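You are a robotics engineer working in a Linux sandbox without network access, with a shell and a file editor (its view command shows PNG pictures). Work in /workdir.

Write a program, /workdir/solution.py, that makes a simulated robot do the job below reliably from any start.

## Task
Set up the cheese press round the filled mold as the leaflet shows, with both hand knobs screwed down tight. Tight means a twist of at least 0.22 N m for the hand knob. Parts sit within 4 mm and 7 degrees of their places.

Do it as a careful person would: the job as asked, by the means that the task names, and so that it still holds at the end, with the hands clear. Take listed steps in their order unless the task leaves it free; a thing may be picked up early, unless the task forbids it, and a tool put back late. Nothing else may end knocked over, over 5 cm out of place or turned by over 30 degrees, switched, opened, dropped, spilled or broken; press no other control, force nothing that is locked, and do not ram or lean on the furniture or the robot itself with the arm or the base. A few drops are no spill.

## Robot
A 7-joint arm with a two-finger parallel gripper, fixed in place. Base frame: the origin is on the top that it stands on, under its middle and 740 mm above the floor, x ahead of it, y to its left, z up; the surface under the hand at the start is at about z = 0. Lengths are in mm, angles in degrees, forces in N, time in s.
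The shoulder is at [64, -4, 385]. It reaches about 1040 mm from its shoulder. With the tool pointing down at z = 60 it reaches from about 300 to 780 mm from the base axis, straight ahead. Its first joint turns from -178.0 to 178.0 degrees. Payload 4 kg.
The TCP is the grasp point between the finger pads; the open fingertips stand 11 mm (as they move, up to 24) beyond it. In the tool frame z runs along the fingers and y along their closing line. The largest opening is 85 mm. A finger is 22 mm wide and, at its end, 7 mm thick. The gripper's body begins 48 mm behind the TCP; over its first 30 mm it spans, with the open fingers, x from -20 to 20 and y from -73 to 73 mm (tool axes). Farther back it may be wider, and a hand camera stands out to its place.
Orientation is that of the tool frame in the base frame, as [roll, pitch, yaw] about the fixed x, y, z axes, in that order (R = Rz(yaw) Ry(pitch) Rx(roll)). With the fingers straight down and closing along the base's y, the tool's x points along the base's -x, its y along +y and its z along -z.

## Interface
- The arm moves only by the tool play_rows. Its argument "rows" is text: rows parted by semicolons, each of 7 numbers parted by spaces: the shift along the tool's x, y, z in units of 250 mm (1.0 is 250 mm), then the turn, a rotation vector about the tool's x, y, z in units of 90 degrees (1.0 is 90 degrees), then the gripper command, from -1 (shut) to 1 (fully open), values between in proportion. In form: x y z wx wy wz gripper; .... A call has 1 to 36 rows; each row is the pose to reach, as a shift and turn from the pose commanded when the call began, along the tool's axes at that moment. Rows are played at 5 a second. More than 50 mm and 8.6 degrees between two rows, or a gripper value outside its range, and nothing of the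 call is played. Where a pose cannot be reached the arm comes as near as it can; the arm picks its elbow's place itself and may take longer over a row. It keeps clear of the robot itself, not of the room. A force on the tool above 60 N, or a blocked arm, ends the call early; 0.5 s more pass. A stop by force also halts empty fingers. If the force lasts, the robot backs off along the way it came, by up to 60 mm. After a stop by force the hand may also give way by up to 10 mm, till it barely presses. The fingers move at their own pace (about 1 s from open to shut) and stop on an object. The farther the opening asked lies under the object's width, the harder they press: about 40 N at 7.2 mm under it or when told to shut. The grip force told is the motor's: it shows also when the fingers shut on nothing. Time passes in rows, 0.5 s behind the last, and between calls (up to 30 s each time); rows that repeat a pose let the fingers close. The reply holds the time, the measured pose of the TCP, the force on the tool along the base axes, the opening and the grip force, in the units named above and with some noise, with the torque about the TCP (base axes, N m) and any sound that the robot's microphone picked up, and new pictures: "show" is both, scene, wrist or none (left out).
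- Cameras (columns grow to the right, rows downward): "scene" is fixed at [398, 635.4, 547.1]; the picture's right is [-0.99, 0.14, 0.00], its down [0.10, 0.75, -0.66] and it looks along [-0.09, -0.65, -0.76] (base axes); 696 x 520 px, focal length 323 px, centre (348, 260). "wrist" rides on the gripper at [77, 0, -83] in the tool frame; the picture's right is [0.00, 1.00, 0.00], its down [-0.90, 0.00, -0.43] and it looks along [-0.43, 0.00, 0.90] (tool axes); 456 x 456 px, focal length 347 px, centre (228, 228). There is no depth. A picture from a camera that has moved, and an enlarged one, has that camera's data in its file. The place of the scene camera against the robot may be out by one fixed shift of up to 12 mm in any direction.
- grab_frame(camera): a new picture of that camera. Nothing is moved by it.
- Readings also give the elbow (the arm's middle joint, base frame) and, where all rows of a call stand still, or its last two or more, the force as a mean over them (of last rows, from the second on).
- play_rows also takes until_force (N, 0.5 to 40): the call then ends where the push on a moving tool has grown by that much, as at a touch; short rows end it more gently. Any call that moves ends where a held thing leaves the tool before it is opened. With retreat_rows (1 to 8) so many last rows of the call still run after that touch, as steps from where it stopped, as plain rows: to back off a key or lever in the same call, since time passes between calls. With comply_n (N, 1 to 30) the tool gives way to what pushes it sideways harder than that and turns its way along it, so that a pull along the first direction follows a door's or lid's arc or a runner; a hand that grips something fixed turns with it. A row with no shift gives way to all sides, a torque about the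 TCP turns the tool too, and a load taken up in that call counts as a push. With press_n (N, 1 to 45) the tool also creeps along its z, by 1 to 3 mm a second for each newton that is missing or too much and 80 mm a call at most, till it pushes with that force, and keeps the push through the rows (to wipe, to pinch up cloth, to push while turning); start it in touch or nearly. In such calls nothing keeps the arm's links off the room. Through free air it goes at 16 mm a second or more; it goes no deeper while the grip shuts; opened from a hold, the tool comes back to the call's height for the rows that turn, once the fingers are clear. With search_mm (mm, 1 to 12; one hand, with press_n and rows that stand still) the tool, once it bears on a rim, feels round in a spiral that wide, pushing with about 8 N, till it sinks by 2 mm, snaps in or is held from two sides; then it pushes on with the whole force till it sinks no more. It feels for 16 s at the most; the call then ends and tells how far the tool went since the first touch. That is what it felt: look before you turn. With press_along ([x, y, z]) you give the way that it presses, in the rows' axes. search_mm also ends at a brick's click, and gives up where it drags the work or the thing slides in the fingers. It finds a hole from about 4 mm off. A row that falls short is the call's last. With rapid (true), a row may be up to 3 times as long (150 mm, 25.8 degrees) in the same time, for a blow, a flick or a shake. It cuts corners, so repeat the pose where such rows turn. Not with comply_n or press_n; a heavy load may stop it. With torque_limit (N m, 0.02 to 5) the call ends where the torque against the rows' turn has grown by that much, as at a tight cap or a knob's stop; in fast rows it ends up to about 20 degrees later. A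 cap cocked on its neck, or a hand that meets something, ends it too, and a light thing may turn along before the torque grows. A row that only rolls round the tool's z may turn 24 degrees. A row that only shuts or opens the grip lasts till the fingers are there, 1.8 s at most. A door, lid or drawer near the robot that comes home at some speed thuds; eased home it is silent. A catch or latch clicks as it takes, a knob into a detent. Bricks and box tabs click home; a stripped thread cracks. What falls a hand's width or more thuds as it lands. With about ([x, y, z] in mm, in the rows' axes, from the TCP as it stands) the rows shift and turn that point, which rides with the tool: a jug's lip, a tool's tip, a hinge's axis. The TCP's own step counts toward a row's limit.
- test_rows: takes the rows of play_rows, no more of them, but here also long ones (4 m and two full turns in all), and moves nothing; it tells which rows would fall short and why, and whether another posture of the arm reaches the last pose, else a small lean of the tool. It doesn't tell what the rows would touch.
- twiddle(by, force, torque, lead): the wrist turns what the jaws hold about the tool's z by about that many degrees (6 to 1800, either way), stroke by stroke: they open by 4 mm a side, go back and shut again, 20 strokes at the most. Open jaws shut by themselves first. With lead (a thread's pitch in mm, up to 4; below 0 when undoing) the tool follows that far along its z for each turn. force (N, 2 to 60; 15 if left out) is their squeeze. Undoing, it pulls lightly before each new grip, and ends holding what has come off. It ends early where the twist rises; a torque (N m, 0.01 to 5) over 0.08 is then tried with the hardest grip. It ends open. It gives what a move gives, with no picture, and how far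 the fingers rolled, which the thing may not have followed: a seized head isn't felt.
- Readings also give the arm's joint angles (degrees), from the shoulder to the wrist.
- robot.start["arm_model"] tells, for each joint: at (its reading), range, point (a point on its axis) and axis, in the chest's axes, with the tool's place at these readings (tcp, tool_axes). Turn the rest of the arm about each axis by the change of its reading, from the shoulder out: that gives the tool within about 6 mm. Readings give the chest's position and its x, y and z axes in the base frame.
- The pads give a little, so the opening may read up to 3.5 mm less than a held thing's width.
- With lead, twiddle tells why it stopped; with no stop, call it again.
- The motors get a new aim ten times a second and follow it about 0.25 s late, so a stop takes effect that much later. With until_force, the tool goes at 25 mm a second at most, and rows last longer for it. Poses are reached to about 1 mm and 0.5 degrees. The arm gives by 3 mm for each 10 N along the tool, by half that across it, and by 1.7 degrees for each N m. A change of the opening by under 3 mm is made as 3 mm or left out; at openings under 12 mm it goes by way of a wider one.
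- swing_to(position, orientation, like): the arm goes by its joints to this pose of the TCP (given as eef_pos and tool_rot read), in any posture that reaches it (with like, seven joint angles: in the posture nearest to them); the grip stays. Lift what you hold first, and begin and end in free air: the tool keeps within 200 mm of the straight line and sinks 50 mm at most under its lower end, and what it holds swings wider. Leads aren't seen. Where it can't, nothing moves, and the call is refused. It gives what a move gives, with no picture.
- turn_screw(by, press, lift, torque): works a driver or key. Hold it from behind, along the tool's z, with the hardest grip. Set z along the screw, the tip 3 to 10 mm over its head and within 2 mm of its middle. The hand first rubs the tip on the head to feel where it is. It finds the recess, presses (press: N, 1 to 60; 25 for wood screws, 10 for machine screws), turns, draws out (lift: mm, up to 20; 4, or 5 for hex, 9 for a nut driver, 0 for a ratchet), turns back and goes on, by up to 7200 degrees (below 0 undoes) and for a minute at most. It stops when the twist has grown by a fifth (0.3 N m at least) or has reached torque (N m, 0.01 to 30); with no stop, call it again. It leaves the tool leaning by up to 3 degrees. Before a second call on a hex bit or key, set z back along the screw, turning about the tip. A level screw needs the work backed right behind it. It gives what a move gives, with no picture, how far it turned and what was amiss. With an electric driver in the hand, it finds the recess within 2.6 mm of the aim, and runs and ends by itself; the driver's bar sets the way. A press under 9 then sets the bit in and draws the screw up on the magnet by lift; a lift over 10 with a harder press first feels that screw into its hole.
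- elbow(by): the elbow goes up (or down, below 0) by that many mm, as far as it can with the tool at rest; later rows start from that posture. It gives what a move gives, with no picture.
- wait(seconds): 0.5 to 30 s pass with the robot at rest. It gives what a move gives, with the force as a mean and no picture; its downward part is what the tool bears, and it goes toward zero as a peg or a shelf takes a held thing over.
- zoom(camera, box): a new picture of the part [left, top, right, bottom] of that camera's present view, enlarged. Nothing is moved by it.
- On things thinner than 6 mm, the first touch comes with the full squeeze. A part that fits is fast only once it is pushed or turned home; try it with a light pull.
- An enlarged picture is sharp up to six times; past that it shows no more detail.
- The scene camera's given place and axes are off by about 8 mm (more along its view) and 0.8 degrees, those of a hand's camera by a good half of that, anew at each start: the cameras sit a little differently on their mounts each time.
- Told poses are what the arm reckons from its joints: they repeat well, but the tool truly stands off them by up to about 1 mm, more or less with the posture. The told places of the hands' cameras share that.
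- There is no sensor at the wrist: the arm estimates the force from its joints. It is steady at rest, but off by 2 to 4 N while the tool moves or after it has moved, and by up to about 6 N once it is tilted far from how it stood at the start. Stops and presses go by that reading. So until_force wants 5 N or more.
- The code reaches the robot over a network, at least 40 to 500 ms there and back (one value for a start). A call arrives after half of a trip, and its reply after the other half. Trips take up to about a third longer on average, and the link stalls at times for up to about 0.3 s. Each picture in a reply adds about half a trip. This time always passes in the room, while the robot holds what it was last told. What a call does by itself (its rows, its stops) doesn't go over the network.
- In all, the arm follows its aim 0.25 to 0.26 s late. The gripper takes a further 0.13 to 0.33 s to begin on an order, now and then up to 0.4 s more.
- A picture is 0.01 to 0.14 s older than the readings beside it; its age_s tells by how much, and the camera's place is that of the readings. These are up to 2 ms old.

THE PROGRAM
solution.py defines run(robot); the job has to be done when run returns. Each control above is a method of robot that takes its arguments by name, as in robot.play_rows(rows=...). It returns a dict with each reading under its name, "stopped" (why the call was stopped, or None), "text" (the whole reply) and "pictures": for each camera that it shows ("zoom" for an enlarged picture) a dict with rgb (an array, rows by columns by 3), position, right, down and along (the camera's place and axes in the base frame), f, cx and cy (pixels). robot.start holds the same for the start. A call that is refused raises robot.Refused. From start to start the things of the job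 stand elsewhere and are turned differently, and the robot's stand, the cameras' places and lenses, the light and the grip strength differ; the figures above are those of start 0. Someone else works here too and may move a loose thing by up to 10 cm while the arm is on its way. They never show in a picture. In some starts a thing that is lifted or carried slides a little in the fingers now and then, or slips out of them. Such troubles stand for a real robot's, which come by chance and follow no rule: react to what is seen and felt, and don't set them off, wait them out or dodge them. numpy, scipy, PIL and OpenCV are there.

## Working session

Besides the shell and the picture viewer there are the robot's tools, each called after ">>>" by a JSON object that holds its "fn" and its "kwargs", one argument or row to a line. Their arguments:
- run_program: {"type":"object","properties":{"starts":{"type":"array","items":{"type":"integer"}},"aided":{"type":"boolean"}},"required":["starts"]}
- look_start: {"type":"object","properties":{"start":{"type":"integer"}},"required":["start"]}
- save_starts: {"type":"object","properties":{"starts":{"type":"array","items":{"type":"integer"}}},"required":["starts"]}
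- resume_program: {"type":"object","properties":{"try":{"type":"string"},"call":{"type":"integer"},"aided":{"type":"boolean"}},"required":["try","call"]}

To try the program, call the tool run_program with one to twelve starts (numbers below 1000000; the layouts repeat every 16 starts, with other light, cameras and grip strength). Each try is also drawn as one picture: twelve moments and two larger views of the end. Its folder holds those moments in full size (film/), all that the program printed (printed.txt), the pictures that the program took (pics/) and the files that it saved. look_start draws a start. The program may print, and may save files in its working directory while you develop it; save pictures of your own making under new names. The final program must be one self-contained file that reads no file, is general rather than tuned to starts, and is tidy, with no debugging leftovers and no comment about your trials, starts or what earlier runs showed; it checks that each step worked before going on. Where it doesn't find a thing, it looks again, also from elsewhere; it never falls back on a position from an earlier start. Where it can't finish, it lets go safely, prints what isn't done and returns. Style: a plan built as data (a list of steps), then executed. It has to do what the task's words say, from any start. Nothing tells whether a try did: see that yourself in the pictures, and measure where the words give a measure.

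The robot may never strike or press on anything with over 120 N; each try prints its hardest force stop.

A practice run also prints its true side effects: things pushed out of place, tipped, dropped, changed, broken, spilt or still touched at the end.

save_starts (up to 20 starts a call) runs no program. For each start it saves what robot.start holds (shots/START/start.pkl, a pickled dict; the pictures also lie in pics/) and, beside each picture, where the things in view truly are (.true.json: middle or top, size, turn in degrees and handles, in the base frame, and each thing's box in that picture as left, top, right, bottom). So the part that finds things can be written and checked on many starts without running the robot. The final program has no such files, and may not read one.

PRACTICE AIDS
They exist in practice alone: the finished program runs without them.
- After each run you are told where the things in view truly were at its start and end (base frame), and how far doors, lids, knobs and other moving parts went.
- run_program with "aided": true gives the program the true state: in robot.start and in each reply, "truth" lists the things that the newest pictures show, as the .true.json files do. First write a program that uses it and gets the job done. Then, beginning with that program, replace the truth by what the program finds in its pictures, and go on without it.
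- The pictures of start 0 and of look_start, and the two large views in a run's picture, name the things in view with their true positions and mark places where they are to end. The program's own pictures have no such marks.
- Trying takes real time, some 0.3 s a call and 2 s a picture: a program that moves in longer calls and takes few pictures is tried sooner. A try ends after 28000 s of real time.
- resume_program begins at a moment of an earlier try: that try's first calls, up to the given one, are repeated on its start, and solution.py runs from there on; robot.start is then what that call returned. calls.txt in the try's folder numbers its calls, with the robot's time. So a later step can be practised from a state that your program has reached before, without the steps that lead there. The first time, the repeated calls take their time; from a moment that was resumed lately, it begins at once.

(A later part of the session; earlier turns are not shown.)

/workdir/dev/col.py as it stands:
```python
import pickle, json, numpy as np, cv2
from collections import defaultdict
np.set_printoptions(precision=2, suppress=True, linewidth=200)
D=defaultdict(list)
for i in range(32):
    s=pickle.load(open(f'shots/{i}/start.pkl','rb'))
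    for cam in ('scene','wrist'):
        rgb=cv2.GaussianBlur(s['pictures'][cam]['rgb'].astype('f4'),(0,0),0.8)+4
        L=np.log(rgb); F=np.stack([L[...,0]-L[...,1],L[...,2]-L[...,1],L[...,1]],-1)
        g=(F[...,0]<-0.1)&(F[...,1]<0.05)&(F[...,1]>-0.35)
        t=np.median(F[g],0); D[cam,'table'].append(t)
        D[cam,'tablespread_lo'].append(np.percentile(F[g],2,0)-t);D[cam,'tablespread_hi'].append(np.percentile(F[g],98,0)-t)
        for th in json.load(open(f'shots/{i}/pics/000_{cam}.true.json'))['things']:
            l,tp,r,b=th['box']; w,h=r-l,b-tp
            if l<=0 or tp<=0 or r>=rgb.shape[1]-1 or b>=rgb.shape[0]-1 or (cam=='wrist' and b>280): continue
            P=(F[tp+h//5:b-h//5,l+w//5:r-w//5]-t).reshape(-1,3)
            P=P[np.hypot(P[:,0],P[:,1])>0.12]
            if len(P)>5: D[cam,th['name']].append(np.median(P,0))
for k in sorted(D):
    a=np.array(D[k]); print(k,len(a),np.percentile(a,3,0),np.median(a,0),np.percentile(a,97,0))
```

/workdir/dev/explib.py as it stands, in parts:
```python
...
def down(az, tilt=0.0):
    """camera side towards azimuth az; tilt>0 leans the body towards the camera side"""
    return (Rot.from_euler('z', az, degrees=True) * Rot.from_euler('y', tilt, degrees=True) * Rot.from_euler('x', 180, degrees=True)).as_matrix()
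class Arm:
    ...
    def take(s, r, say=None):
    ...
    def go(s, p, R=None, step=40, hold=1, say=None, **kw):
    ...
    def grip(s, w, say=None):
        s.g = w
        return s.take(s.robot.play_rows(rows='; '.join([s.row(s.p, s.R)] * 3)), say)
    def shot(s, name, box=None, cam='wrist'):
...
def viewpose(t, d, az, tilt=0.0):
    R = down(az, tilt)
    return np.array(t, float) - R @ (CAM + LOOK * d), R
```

```bash
cd /workdir; sed -i "s/            l,tp,r,b=th\['box'\]/            if 'box' not in th: continue\n            l,tp,r,b=th['box']/" dev/col.py; python3 dev/col.py
```

```text
('scene', 'cheese press base') 28 [ 0.34 -0.27  0.26] [ 0.39 -0.13  0.37] [ 0.49 -0.08  0.51]
('scene', 'cheese press leaflet') 4 [0.21 0.06 0.46] [0.23 0.08 0.56] [0.27 0.1  0.67]
('scene', 'filled cheese mold') 32 [ 0.24 -0.14  0.28] [ 0.28 -0.06  0.39] [0.34 0.07 0.58]
('scene', 'follower') 32 [-0.37  0.33 -0.19] [-0.22  0.4   0.02] [-0.07  0.46  0.14]
('scene', 'hand knob') 64 [ 0.26 -0.11 -1.25] [ 0.32 -0.05 -0.93] [ 0.39  0.01 -0.24]
('scene', 'press spring') 64 [-0.83 -0.9  -0.89] [-0.54 -0.63 -0.42] [-0.34 -0.44 -0.19]
('scene', 'pressure bar') 32 [ 0.62 -1.1  -0.39] [ 0.73 -0.67 -0.2 ] [ 0.85 -0.38 -0.04]
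('scene', 'pusher block') 32 [ 0.64 -1.39 -1.11] [ 0.82 -0.74 -0.83] [ 0.9  -0.37 -0.24]
('scene', 'table') 32 [-0.26 -0.2   4.46] [-0.19 -0.14  4.7 ] [-0.13 -0.06  4.86]
('scene', 'tablespread_hi') 32 [0.03 0.02 0.12] [0.06 0.04 0.19] [0.09 0.07 0.28]
('scene', 'tablespread_lo') 32 [-0.09 -0.07 -0.77] [-0.07 -0.05 -0.55] [-0.05 -0.04 -0.36]
('scene', 'thrust collar') 64 [0.2  0.03 0.41] [0.24 0.06 0.52] [0.29 0.1  0.68]
('scene', 'whey pan') 32 [ 0.17 -0.05 -0.  ] [0.28 0.02 0.22] [0.36 0.14 0.77]
('wrist', 'filled cheese mold') 4 [ 0.29 -0.09  0.38] [ 0.32 -0.09  0.44] [ 0.34 -0.06  0.51]
('wrist', 'follower') 2 [-0.1   0.32  0.06] [-0.08  0.33  0.07] [-0.05  0.33  0.09]
('wrist', 'hand knob') 8 [ 0.35 -0.07 -1.21] [ 0.37 -0.01 -0.88] [ 0.38  0.03 -0.63]
('wrist', 'press spring') 17 [-1.1  -1.12 -1.41] [-0.71 -0.87 -0.56] [-0.15 -0.34 -0.09]
('wrist', 'pressure bar') 4 [ 0.73 -1.   -0.27] [ 0.79 -0.85 -0.11] [ 0.84 -0.63 -0.08]
('wrist', 'pusher block') 3 [ 0.67 -0.58 -0.36] [ 0.69 -0.5  -0.33] [ 0.75 -0.36 -0.16]
('wrist', 'table') 32 [-0.23 -0.19  4.42] [-0.18 -0.15  4.68] [-0.14 -0.1   4.87]
('wrist', 'tablespread_hi') 32 [0.04 0.02 0.08] [0.06 0.03 0.15] [0.09 0.04 0.23]
('wrist', 'tablespread_lo') 32 [-0.07 -0.06 -0.78] [-0.06 -0.04 -0.46] [-0.05 -0.03 -0.34]
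('wrist', 'thrust collar') 20 [0.21 0.03 0.46] [0.24 0.08 0.57] [0.28 0.11 0.74]
('wrist', 'whey pan') 3 [ 0.27 -0.05  0.25] [ 0.33 -0.02  0.36] [0.34 0.06 0.46]
```

```bash
cd /workdir/dev; cat > geo1.py <<'EOF'
import pickle, sys, numpy as np, cv2
from scipy.spatial.transform import Rotation as Rot
from PIL import Image
np.set_printoptions(precision=2, suppress=True, linewidth=200)
def rv(w): return Rot.from_rotvec(w, degrees=True).as_matrix()
def unit(v): return v/np.linalg.norm(v,axis=-1,keepdims=True)
class V:
    def __init__(s,p):
        s.p=p; s.img=cv2.GaussianBlur(p['rgb'].astype('f4'),(0,0),0.7); s.A=np.stack([p['right'],p['down'],p['along']],1)
        u,_,vt=np.linalg.svd(s.A); s.A=u@vt
    def cam(s,m): return s.p['position']+s.A@m[:3], s.A@rv(m[3:6])
    def proj(s,P,m):
        c,A=s.cam(m); d=(P-c)@A; xy=d[:,:2]/d[:,2:]
        xy=xy*(1+m[6]/100+m[7]/100*(xy**2).sum(1,keepdims=True))
        return xy*s.p['f']+[s.p['cx']-.5,s.p['cy']-.5]
    def edges(s,uv,n,reach):
        k=np.arange(-reach-1,reach+1.01,.5); t=n[:,::-1]*[1,-1]; pr=0
        for a in (-1.5,0,1.5):
            q=(uv[:,None]+k[None,:,None]*n[:,None]+a*t[:,None]).astype('f4'); pr=pr+cv2.remap(s.img,q[...,0],q[...,1],cv2.INTER_LINEAR)/3
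        g=np.linalg.norm(pr[:,2:]-pr[:,:-2],axis=2); k=k[1:-1]
        pk=(g[:,1:-1]>=g[:,2:])&(g[:,1:-1]>=g[:,:-2])
        j=np.argmax(pk*g[:,1:-1]*np.exp(-.5*(k[1:-1]/reach)**2),1)+1; i=np.arange(len(j))
        a,b,c=g[i,j-1],g[i,j],g[i,j+1]
        off=k[j]+.25*(a-c)/np.minimum(a-2*b+c,-1e-6)
        return off,b*pk[i,j-1]
def circ(r,z,n=48,c=(0,0)):
    a=np.arange(n)*2*np.pi/n; e=np.stack([np.cos(a),np.sin(a),0*a],1); return e*r+[c[0],c[1],z], np.cross([0,0,1],e), e
def sides(eye,r,z0,z1,n=8,c=(0,0)):
    d=eye[:2]-c; L=np.hypot(*d); a0=np.arctan2(d[1],d[0]); h=np.arccos(min(r/L,1))
    P=[[c[0]+r*np.cos(a0+s*h),c[1]+r*np.sin(a0+s*h),z] for s in (-1,1) for z in np.linspace(z0,z1,n)]
    return np.array(P),np.tile([0,0,1.],(2*n,1)),np.full(2*n,L>3*r)
def base(eye,D):
    H,rf,px,pr,pz,rx,rz,tr,rr=D; O=[]
    for o,half,ext in [((1,0,0),125,75),((-1,0,0),125,75),((0,1,0),85,115),((0,-1,0),85,115)]:
        o=np.array(o,float); t=np.cross([0,0,1],o); P=o*(half-rf)+[0,0,H-rf]+np.linspace(-ext,ext,25)[:,None]*t
        n=unit(np.cross(t,P-eye)); n*=np.sign(n@(o+[0,0,1]))[:,None]
        O.append((P+rf*n,np.tile(t,(25,1)),np.full(25,eye@o<half)))
    for sx in (-1,1):
        for sy in (-1,1):
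            c=np.array([sx*px,sy*px,pz]); w=unit(c-eye); a=unit(np.cross(w,[1,0,0.])); b=np.cross(w,a); an=np.arange(16)*np.pi/8
            e=np.cos(an)[:,None]*a+np.sin(an)[:,None]*b; O.append((c+pr*e,np.cross(w,e),e[:,2]>-0.05))
        P,T,e=circ(tr,rz,16,(sx*rx,0)); O.append((P,T,np.ones(16,bool)))
        O.append(sides(eye,rr,rz-30,rz-5,8,(sx*rx,0)))
    return [np.concatenate(x) for x in zip(*O)]
def trace(v,model,p,R,m):
    c,_=v.cam(m); P,T,ok=model(R.T@(c-p)); P=P@R.T+p; uv=v.proj(P,m); t=unit(v.proj(P+.1*T@R.T,m)-uv)
    ok=ok&(uv>6).all(1)&(uv<450).all(1)
    return uv,t[:,::-1]*[1,-1],ok
def fit(fun,views,x0,sig,sched):
    x=x0.copy(); free=np.nonzero(sig)[0]
    for reach in sched:
        tr=fun(x); E=[];W=[];N=np.concatenate([t[1] for t in tr])
        for v,(uv,n,ok) in zip(views,tr):
            o,g=v.edges(uv,n,reach); E.append(o); W.append(ok*np.clip((g-4)/10,0,1))
        e=np.concatenate(E); w=np.concatenate(W); U=np.concatenate([t[0] for t in tr])
        J=np.stack([((np.concatenate([t[0] for t in fun(x+.01*np.eye(len(x))[k])])-U)*N).sum(1)/.01 for k in free],1)
        d=np.zeros(len(free))
        for it in range(8):
            r=e-J@d; ww=w/(1+(r/(reach/4))**2)**2/(reach/4)**2
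            d=np.linalg.solve(J.T@(ww[:,None]*J)+np.diag(1/sig[free]**2),J.T@(ww*e)+(x0-x)[free]/sig[free]**2)
        x[free]+=d
    r=(e-J@d); per=np.split(np.where(w>.5,r,np.nan),np.cumsum([len(t[0]) for t in tr])[:-1])
    return x,np.array([np.nanmedian(abs(a)) for a in per])
def draw(views,tr,name,cols=4,s=1):
    T=[]
    for v,(uv,n,ok) in zip(views,tr):
        im=cv2.resize(v.p['rgb'],None,fx=s,fy=s)
        for u in uv[ok]: cv2.circle(im,tuple(((u+.5)*s*16-8).astype(int)),12,(255,0,255),-1,cv2.LINE_AA,4)
        T.append(im)
    while len(T)%cols: T.append(T[0]*0)
    Image.fromarray(np.vstack([np.hstack(T[k:k+cols]) for k in range(0,len(T),cols)])).save(name)
if __name__=='__main__':
  for run,b in [('006_start0',(372,360,0,0)),('004_start4',(518,-8,0,-45))]:
    S=pickle.load(open(f'../runs/{run}/shots.pkl','rb')); views=[V(s) for s in S if s['name'].startswith('base') or s['name'] in('rod0','rod90','rod-90')]
    x0=np.r_[np.zeros(8),b,22,2,48,3.5,29,90,217,3,4,np.zeros(6*len(views))]
    def fun(x):
        out=[]
        for k,v in enumerate(views):
            d=x[21+6*k:27+6*k]; out.append(trace(v,lambda e:base(e,x[12:21]),x[8:11]+d[:3],rv(d[3:])@rv([0,0,x[11]]),x[:8]))
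        return out
    sig=np.r_[5,5,5,.6,.6,.6,0,0,5,5,1,1,np.zeros(9+6*len(views))]
    x,q=fit(fun,views,x0,sig,[24,16,12,8,6]); print(x[:21],q)
    sig[12:21]=3; sig[10]=0; x[10]=0; x,q=fit(fun,views,x,sig,[6,4,3,2,2]); print(x[:21],q)
    sig[6:8]=1; x,q=fit(fun,views,x,sig,[2,2]); print(x[:21],q)
    sig[21:]=np.tile([.3,.3,.3,.03,.03,.03],len(views)); x,q=fit(fun,views,x,sig,[2,2]); print(x[:21],q); print(x[21:].reshape(-1,6))
    if run[:3]=='006': draw(views[2:],fun(x)[2:],'/tmp/a.png')
EOF
time python3 geo1.py
```

```text
[  1.14  -0.84  -0.38  -0.14   0.06   0.12   0.     0.   371.12 360.02   9.39   0.05  22.     2.    48.     3.5   29.    90.   217.     3.     4.  ] [0.54 0.31 0.31 0.53 0.3  0.52 0.23 0.3  0.3  0.47]
[  1.21  -1.05  -1.35  -0.21   0.05   0.12   0.     0.   371.17 359.98   0.     0.05  34.38   4.02  47.24   3.46  38.37  90.01 217.02   2.97   4.05] [0.45 0.15 0.11 0.27 0.13 0.17 0.12 0.12 0.16 0.14]
[  1.2   -1.05  -1.23  -0.22   0.05   0.12  -0.03  -0.02 371.18 359.98   0.     0.05  35.06   4.89  47.24   3.45  38.49  90.   217.     2.97   4.05] [0.43 0.14 0.11 0.28 0.13 0.17 0.12 0.11 0.17 0.12]
[  1.15  -1.14  -1.19  -0.22   0.06   0.06   0.01  -0.12 371.15 359.92   0.     0.11  34.74   4.7   47.25   3.43  38.28  90.07 216.78   2.97   4.05] [0.08 0.13 0.07 0.13 0.09 0.1  0.08 0.07 0.11 0.14]
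[[ 0.26 -0.23 -0.18 -0.01  0.    0.  ]
 [ 0.14 -0.   -0.14 -0.01  0.02 -0.01]
 [-0.03 -0.03 -0.08  0.01  0.    0.01]
 [-0.3   0.14 -0.09 -0.01  0.    0.01]
 [-0.03  0.18  0.12  0.01  0.   -0.01]
 [-0.06 -0.09  0.24 -0.    0.    0.  ]
 [ 0.11  0.09 -0.06 -0.    0.02 -0.01]
 [-0.07 -0.05  0.01 -0.01  0.01  0.  ]
 [ 0.05 -0.03 -0.09 -0.01  0.01  0.01]
 [-0.06  0.02  0.26 -0.01  0.    0.  ]]
[ -5.64   4.28  10.78   0.65  -0.24   0.15   0.     0.   518.17  -8.85   8.88 -44.93  22.     2.    48.     3.5   29.    90.   217.     3.     4.  ] [0.4  0.67 0.48 0.6  0.27 0.37 0.37 0.43 0.33 0.27 0.37 0.43 0.37 0.35]
[ -5.82   3.61   9.01   0.5   -0.24   0.53   0.     0.   518.14  -8.92   0.   -45.3   32.99   2.04  48.09   2.82  27.32  89.85 216.8    3.49   4.07] [0.19 0.18 0.33 0.36 0.17 0.25 0.25 0.26 0.23 0.27 0.21 0.21 0.18 0.21]
[ -5.85   3.52   9.1    0.48  -0.24   0.52   0.05  -0.63 518.14  -8.94   0.   -45.29  33.79   3.06  48.02   2.68  27.89  89.87 216.86   3.51   4.08] [0.19 0.16 0.34 0.35 0.16 0.28 0.27 0.28 0.21 0.26 0.22 0.23 0.22 0.18]
[ -5.97   3.35   8.27   0.48  -0.21   0.43   0.32  -0.56 518.1   -8.86   0.   -45.2   33.06   2.69  48.11   2.35  28.5   89.97 216.65   3.45   4.04] [0.12 0.11 0.14 0.17 0.17 0.2  0.2  0.08 0.14 0.11 0.12 0.09 0.16 0.13]
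[[-0.03  0.2   0.22 -0.02 -0.01  0.  ]
 [-0.03  0.03  0.19  0.01 -0.03  0.  ]
 [-0.1  -0.43  0.1   0.    0.    0.  ]
 [ 0.06 -0.31 -0.1  -0.01 -0.02  0.01]
 [ 0.07  0.11 -0.03  0.01  0.01  0.01]
 [ 0.12  0.16 -0.17  0.04 -0.01  0.  ]
 [-0.18  0.06  0.02 -0.01  0.01 -0.  ]
 [-0.19 -0.02  0.01  0.01  0.   -0.  ]
 [ 0.1   0.   -0.11 -0.01  0.01 -0.01]
 [ 0.07 -0.08 -0.2   0.01 -0.01 -0.01]
 [-0.    0.22 -0.02 -0.01  0.01 -0.  ]
 [-0.1   0.09  0.12  0.   -0.01 -0.  ]
 [ 0.13  0.02 -0.02 -0.01  0.   -0.  ]
 [ 0.08 -0.05 -0.02 -0.   -0.01 -0.  ]]
real	0m9.926s
user	0m10.996s
sys	0m0.195s
```

```bash
cd /workdir/dev; sed -i 's/b,22,2,48,3.5,29,90,217,3,4/b,32.5,2.5,47.2,3.5,38.4,90,217,3,4/; s/\[24,16,12,8,6\]/[24,24,16,12,8,6,4]/; s/; print(x\[21:\].reshape(-1,6))//; s/print(x\[:21\],q)/print(x[:21],q.mean())/g' geo1.py; python3 geo1.py
```

```text
[  1.17  -0.79  -1.24  -0.17   0.05   0.14   0.     0.   371.2  359.99   0.28   0.04  32.5    2.5   47.2    3.5   38.4   90.   217.     3.     4.  ] 0.2324483888962184
[  1.2   -1.04  -1.34  -0.21   0.05   0.12   0.     0.   371.18 359.98   0.     0.06  34.87   4.64  47.24   3.45  38.49  90.   217.02   2.97   4.05] 0.18047795091527913
[  1.2   -1.06  -1.25  -0.22   0.05   0.12  -0.02  -0.01 371.18 359.98   0.     0.05  35.16   5.01  47.24   3.46  38.49  90.   217.     2.97   4.05] 0.17877854254358055
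[  1.15  -1.14  -1.2   -0.22   0.06   0.06   0.01  -0.11 371.15 359.92   0.     0.11  34.73   4.69  47.25   3.43  38.29  90.07 216.79   2.97   4.05] 0.09890274886321107
[ -5.8    4.05   9.7    0.57  -0.24   0.26   0.     0.   518.2   -8.94   0.01 -45.03  32.5    2.5   47.2    3.5   38.4   90.   217.     3.     4.  ] 0.2586511154729688
[ -5.05   4.66   8.96   0.64  -0.35   0.82   0.     0.   518.16  -8.93   0.   -45.63  32.55   1.55  47.31   3.54  38.07  89.03 217.76   3.29   3.52] 0.20193882297000815
[ -5.43   5.18  11.74   0.71  -0.3    0.73  -0.73  -0.23 518.16  -8.96   0.   -45.53  32.28   0.91  47.3    3.55  38.23  88.6  217.77   3.32   3.46] 0.1996081910220458
[ -5.49   4.45  12.13   0.63  -0.28   0.64  -0.71  -0.71 518.09  -8.94   0.   -45.43  31.87   0.74  47.3    3.53  37.88  88.81 217.13   3.46   3.46] 0.10330235270743307
```

View /tmp/a.png

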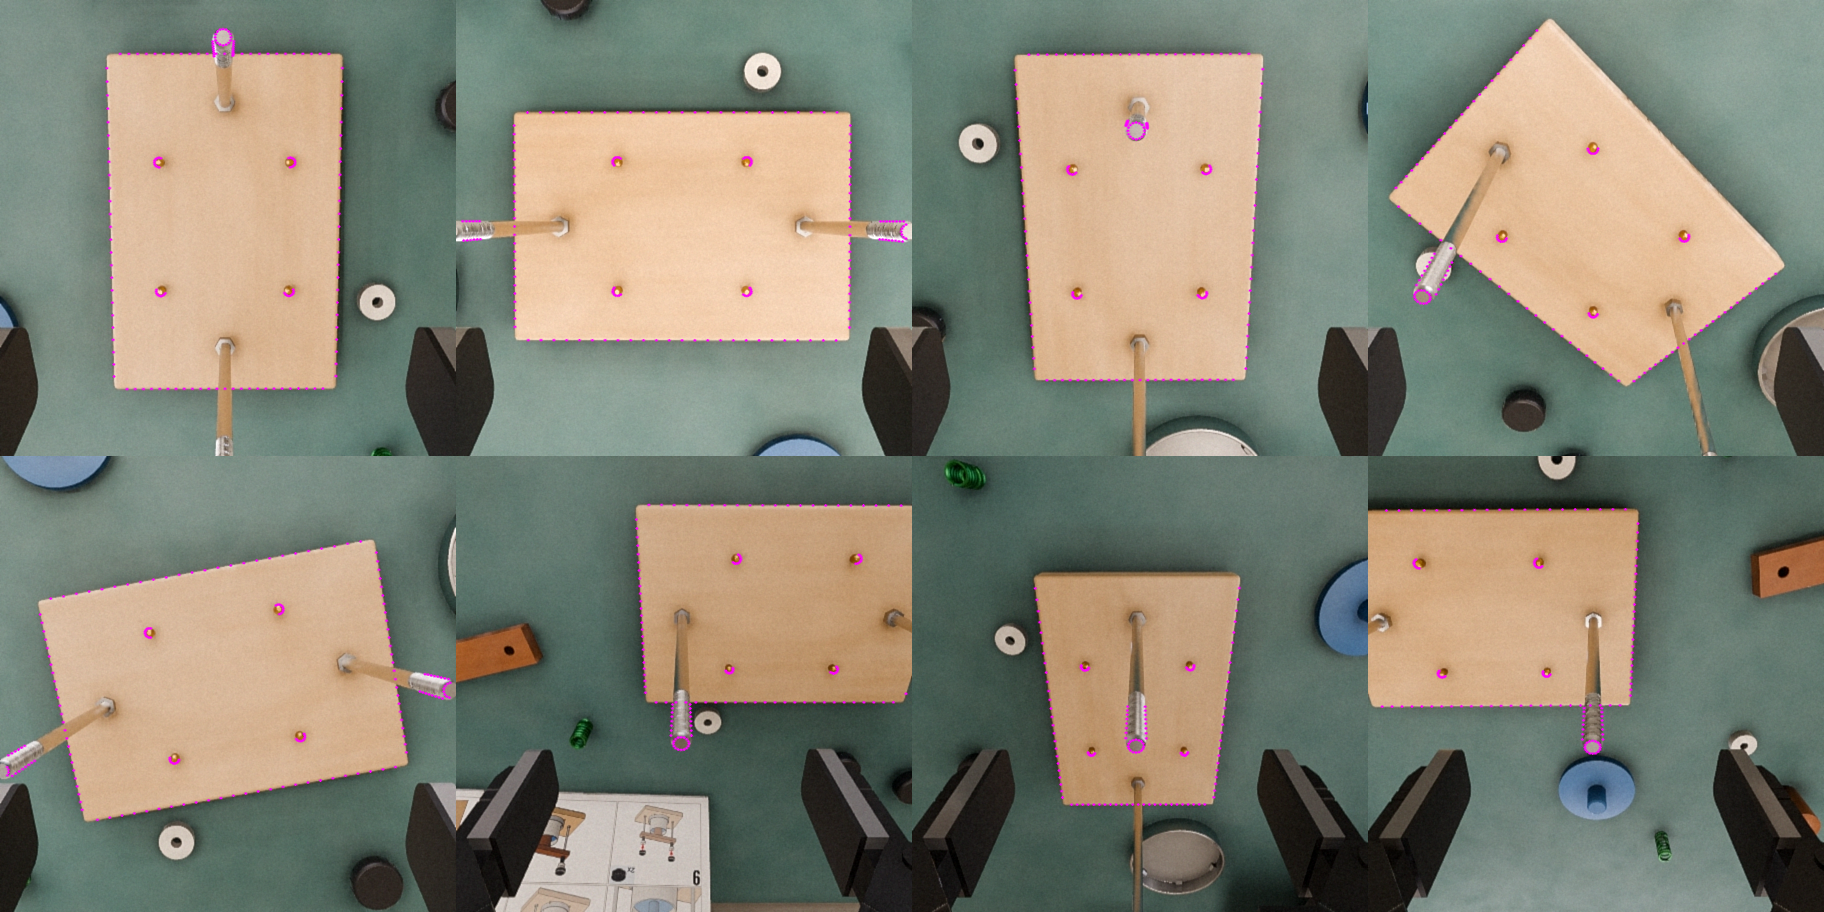

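```bash
cd /workdir/dev; cat > e3.py <<'EOF'
def run(robot):
    a = Arm(robot)
    S = robot.start['pictures']['scene']
    def px(c, P):
        d = np.array(P) - c['position']; return np.array([c['cx'] + c['f'] * (d @ c['right']) / (d @ c['along']), c['cy'] + c['f'] * (d @ c['down']) / (d @ c['along'])])
    def swing(p, R, like=None, say=None):
        kw = dict(like=like) if like else {}
        return a.take(robot.swing_to(position=[float(v) for v in p], orientation=[float(v) for v in Rot.from_matrix(R).as_euler('xyz', degrees=True)], **kw), say)
    swing([430, 150, 330], down(0), [20, 30, 0, 90, 0, 60, 0])
    for name, t, h, az in [('foll', [464, 148, 19], 85, 0), ('push', [691, 122, 23], 55, 0), ('spring', [548, 62, 17], 38, 0), ('bar', [625, 396, 9], 60, 30), ('knob', [282, 541, 12], 45, 60), ('mold', [-65, 380, 50], 110, 90), ('pan', [130, 309, 10], 110, 80)]:
        p, R = viewpose(t, 260, az, 28 if name != 'push' else 0)
        a.go([a.p[0], a.p[1], 320]); a.go([p[0], p[1], 320], R); a.go(p, R)
        a.shot(name + 'z', [228 - h, 228 - h, 228 + h, 228 + h])
    a.go([a.p[0], a.p[1], 320])
    p, R = viewpose([372, 275, 20], 330, -60, 35)
    swing([430, 150, 330], down(0), [20, 30, 0, 90, 0, 60, 0]); a.go([p[0], p[1], 320], R); a.go(p, R); a.shot('board', [128, 128, 328, 328])
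    a.go([a.p[0], a.p[1], 320]); a.go([380, 0, 320], down(0)); a.go([380, 0, 50])
    for w in (0, 20, 40, 60, 85):
        a.grip(w); a.go([380, 0, 0], step=4, until_force=6, say='touch%d' % w); a.take(robot.wait(seconds=0.6), 'wait'); a.go([380, 0, 35])
EOF
cat explib.py e3.py > ../solution.py
```

```text
(no output)
```

>>> {"fn": "run_program", "kwargs": {
  "starts": [0]
}}

```text
start 0: the program ran to its end; ended at 94 s after 57 calls; force stops 0; side effects: none; picture: runs/007_start0/film.png
truly, at the start (base frame, mm): whey pan middle [130.0, 309.0, 10.0], turned 7.0 degrees; filled cheese mold middle [-65.0, 380.0, 39.0], turned -105.0 degrees; follower middle [464.0, 148.0, 19.0], turned 159.0 degrees; pusher block middle [691.0, 122.0, 23.0], turned -43.0 degrees; pressure bar middle [712.0, 418.0, 9.0], turned -166.0 degrees; press spring middle [569.0, 491.0, 17.0], turned 154.0 degrees; thrust collar middle [435.0, 481.0, 6.0], turned -13.0 degrees; press spring middle [548.0, 62.0, 17.0], turned -52.0 degrees; thrust collar middle [627.0, 211.0, 6.0], turned -150.0 degrees; hand knob middle [193.0, 568.0, 12.0], turned -84.0 degrees; hand knob middle [282.0, 541.0, 12.0], turned 31.0 degrees; cheese press base middle [372.0, 360.0, 108.0], turned 0.0 degrees
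truly, at the end (base frame, mm): whey pan middle [130.0, 309.0, 10.0], turned 7.0 degrees; filled cheese mold middle [-65.0, 380.0, 39.0], turned -105.0 degrees; follower middle [464.0, 148.0, 19.0], turned 159.0 degrees; pusher block middle [691.0, 122.0, 23.0], turned -43.0 degrees; pressure bar middle [712.0, 418.0, 9.0], turned -166.0 degrees; press spring middle [569.0, 491.0, 17.0], turned 154.0 degrees; thrust collar middle [435.0, 481.0, 6.0], turned -13.0 degrees; press spring middle [548.0, 62.0, 17.0], turned -52.0 degrees; thrust collar middle [627.0, 211.0, 6.0], turned -150.0 degrees; hand knob middle [193.0, 568.0, 12.0], turned -84.0 degrees; hand knob middle [282.0, 541.0, 12.0], turned 31.0 degrees; cheese press base middle [372.0, 360.0, 108.0], turned 0.0 degrees
n the row's line, as far along as the tool got"]
wait t 75.5 p [380.4   0.1  24.2] rot [-179.8, 0.1, -0.2] F [0.4, 0.0, -0.1] T [-0.08, -0.19, 0.11] w 19.8 ff 0.5 q [-0.9, 51.3, -0.6, 130.0, -14.3, -1.3, 14.7] stop None
     ['mean force: [0.44, 0.02, 0.02]']
touch40 t 80.0 p [380.1  -0.3  22.6] rot [-179.9, 0.1, -0.1] F [0.9, 0.7, 0.3] T [-0.04, 0.01, 0.04] w 40.0 ff 0.2 q [-0.9, 51.6, -0.7, 130.1, -14.2, -1.6, 14.5] stop stopped in row 5: the force on the tool changed by as much as was asked; the commanded pose now lies on the row's line, as far along as the tool got
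     ["joints allow a turn about the tool's z of: [260.0, -260.0]", "stopped in row 5: the force on the tool changed by as much as was asked; the commanded pose now lies on the row's line, as far along as the tool got"]
wait t 81.1 p [380.1  -0.3  22.6] rot [-179.8, 0.1, -0.1] F [1.2, 0.7, 0.0] T [-0.04, 0.01, 0.04] w 40.0 ff 0.1 q [-0.9, 51.6, -0.7, 130.1, -14.2, -1.6, 14.6] stop None
     ['mean force: [1.13, 0.7, 0.0]']
touch60 t 85.8 p [380.5  -0.4  18.9] rot [-179.9, 0.1, -0.1] F [0.4, 0.2, 0.6] T [-0.13, -0.12, 0.08] w 60.2 ff 0.7 q [-0.9, 52.2, -0.8, 129.9, -14.1, -2.1, 14.4] stop stopped in row 6: the force on the tool changed by as much as was asked; the commanded pose now lies on the row's line, as far along as the tool got
     ["joints allow a turn about the tool's z of: [260.0, -260.0]", "stopped in row 6: the force on the tool changed by as much as was asked; the commanded pose now lies on the row's line, as far along as the tool got"]
wait t 87.0 p [379.4  -0.1  19.1] rot [-179.8, 0.1, -0.1] F [1.4, 0.1, -0.5] T [-0.04, -0.05, 0.14] w 60.2 ff 0.0 q [-1.1, 52.2, -0.9, 130.1, -14.0, -2.3, 14.4] stop None
     ['mean force: [1.24, 0.07, -0.42]']
touch85 t 92.0 p [380.4   0.8  11.1] rot [-179.9, 0.1, -0.2] F [-0.1, 1.2, 2.2] T [-0.12, -0.16, 0.07] w 85.1 ff 0.2 q [-1.0, 53.7, -1.1, 129.6, -13.9, -3.3, 14.1] stop stopped in row 8: the force on the tool changed by as much as was asked; the commanded pose now lies on the row's line, as far along as the tool got
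     ["joints allow a turn about the tool's z of: [260.0, -260.0]", "stopped in row 8: the force on the tool changed by as much as was asked; the commanded pose now lies on the row's line, as far along as the tool got"]
wait t 93.2 p [380.5   0.6  11.1] rot [-179.9, 0.1, -0.2] F [-0.1, 1.1, 1.9] T [-0.12, -0.16, 0.08] w 85.1 ff 0.3 q [-1.1, 53.7, -1.1, 129.6, -13.9, -3.3, 14.1] stop None
     ['mean force: [-0.1, 1.18, 2.0]']
```

```bash
cd /workdir/runs/007_start0; grep ^touch printed.txt | cut -c1-150; cat > ../../dev/side2.py <<'EOF'
import pickle, sys, numpy as np, cv2
sys.path.insert(0,'/workdir/dev')
from geo1 import *
S={s['name']:s for s in pickle.load(open('shots.pkl','rb'))}
m=np.array([1.2,-1.04,-1.34,-.21,.05,.12,0,0])
def cyl(r,z0,z1,hole=None):
    def f(eye):
        P,T,e=circ(r,z1); O=[(P,T,np.ones(48,bool))]
        O.append(sides(eye,r,z0+2,z1-2))
        if hole: P,T,e=circ(hole,z1); O.append((P,T,np.ones(48,bool)))
        return [np.concatenate(x) for x in zip(*O)]
    return f
T=[]
for n,c,M,rad in [('follz',(464,148),(45,0,12),45),('pushz',(691,122),(24.5,0,46),24.5),('springz',(548,62),(8.7,0,34),8.7),('knobz',(282,541),(20,0,20),20),('moldz',(-65,380),(50.5,0,78),50.5),('panz',(130,309),(62.5,0,20),62.5),('barz',(624.7,396.2),(5,14,18),18),('board',(372,275),None,60)]:
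    v=V(S[n]); x=np.array(c,float)+[-.7,0]
    if M and n!='barz':
        fun=lambda x:[trace(v,cyl(*M),np.r_[x,0],np.eye(3),m)]
        x,q=fit(fun,[v],x,np.array([3.,3]),[12,8,6,4]); print(n,x,q)
    im=(255*(v.p['rgb']/255.)**.75).astype('u1'); eye=v.cam(m)[0]; d=unit(np.r_[eye[:2]-x,0]); t=np.cross([0,0,1],d)
    if n=='board': d=d*0
    top={'moldz':80,'board':40}.get(n,48)
    for z in range(0,top+1,2):
        u=v.proj(np.array([np.r_[x,z]+d*rad]),m)[0]; cv2.line(im,(int(u[0])-(8 if z%10==0 else 3),round(u[1])),(int(u[0]),round(u[1])),(255,0,255),1)
    if n=='moldz':
        for z in range(40,80,2):
            u=v.proj(np.array([np.r_[x,z]-d*46.5]),m)[0]; cv2.line(im,(int(u[0])-(8 if z%10==0 else 3),round(u[1])),(int(u[0]),round(u[1])),(255,0,0),1)
    if M:
        zt={'follz':38,'knobz':23}.get(n,M[2])
        for r in range(-int(rad)//2*2,int(rad)+1,2):
            u=v.proj(np.array([np.r_[x,zt]+t*r]),m)[0]; cv2.line(im,(round(u[0]),int(u[1])-(8 if r%10==0 else 3)),(round(u[0]),int(u[1])),(0,255,255),1)
    T.append(im)
Image.fromarray(np.vstack([np.hstack(T[:4]),np.hstack(T[4:])])).save('/tmp/a.png')
EOF
python3 ../../dev/side2.py
```

```text
touch0 t 68.8 p [379.7   0.6  23.8] rot [-179.8, 0.1, -0.1] F [0.7, 1.5, -0.2] T [-0.14, -0.1, -0.02] w 0.0 ff 31.8 q [-0.8, 51.4, -0.7, 130.1, -14.5,
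touch20 t 74.3 p [380.4   0.1  24.2] rot [-179.9, 0.1, -0.2] F [0.3, 0.1, 0.5] T [-0.08, -0.18, 0.11] w 19.8 ff 0.4 q [-0.8, 51.3, -0.6, 130.0, -14.4,
touch40 t 80.0 p [380.1  -0.3  22.6] rot [-179.9, 0.1, -0.1] F [0.9, 0.7, 0.3] T [-0.04, 0.01, 0.04] w 40.0 ff 0.2 q [-0.9, 51.6, -0.7, 130.1, -14.2, 
touch60 t 85.8 p [380.5  -0.4  18.9] rot [-179.9, 0.1, -0.1] F [0.4, 0.2, 0.6] T [-0.13, -0.12, 0.08] w 60.2 ff 0.7 q [-0.9, 52.2, -0.8, 129.9, -14.1,
touch85 t 92.0 p [380.4   0.8  11.1] rot [-179.9, 0.1, -0.2] F [-0.1, 1.2, 2.2] T [-0.12, -0.16, 0.07] w 85.1 ff 0.2 q [-1.0, 53.7, -1.1, 129.6, -13.9
follz [463.25 147.93] [0.12]
pushz [689.79 122.23] [0.98]
springz [547.46  62.03] [0.79]
knobz [281.3 541. ] [nan]
moldz [-64.87 380.08] [0.68]
panz [129.41 309.2 ] [0.67]/workdir/dev/geo1.py:63: RuntimeWarning: All-NaN slice encountered
  return x,np.array([np.nanmedian(abs(a)) for a in per])
```

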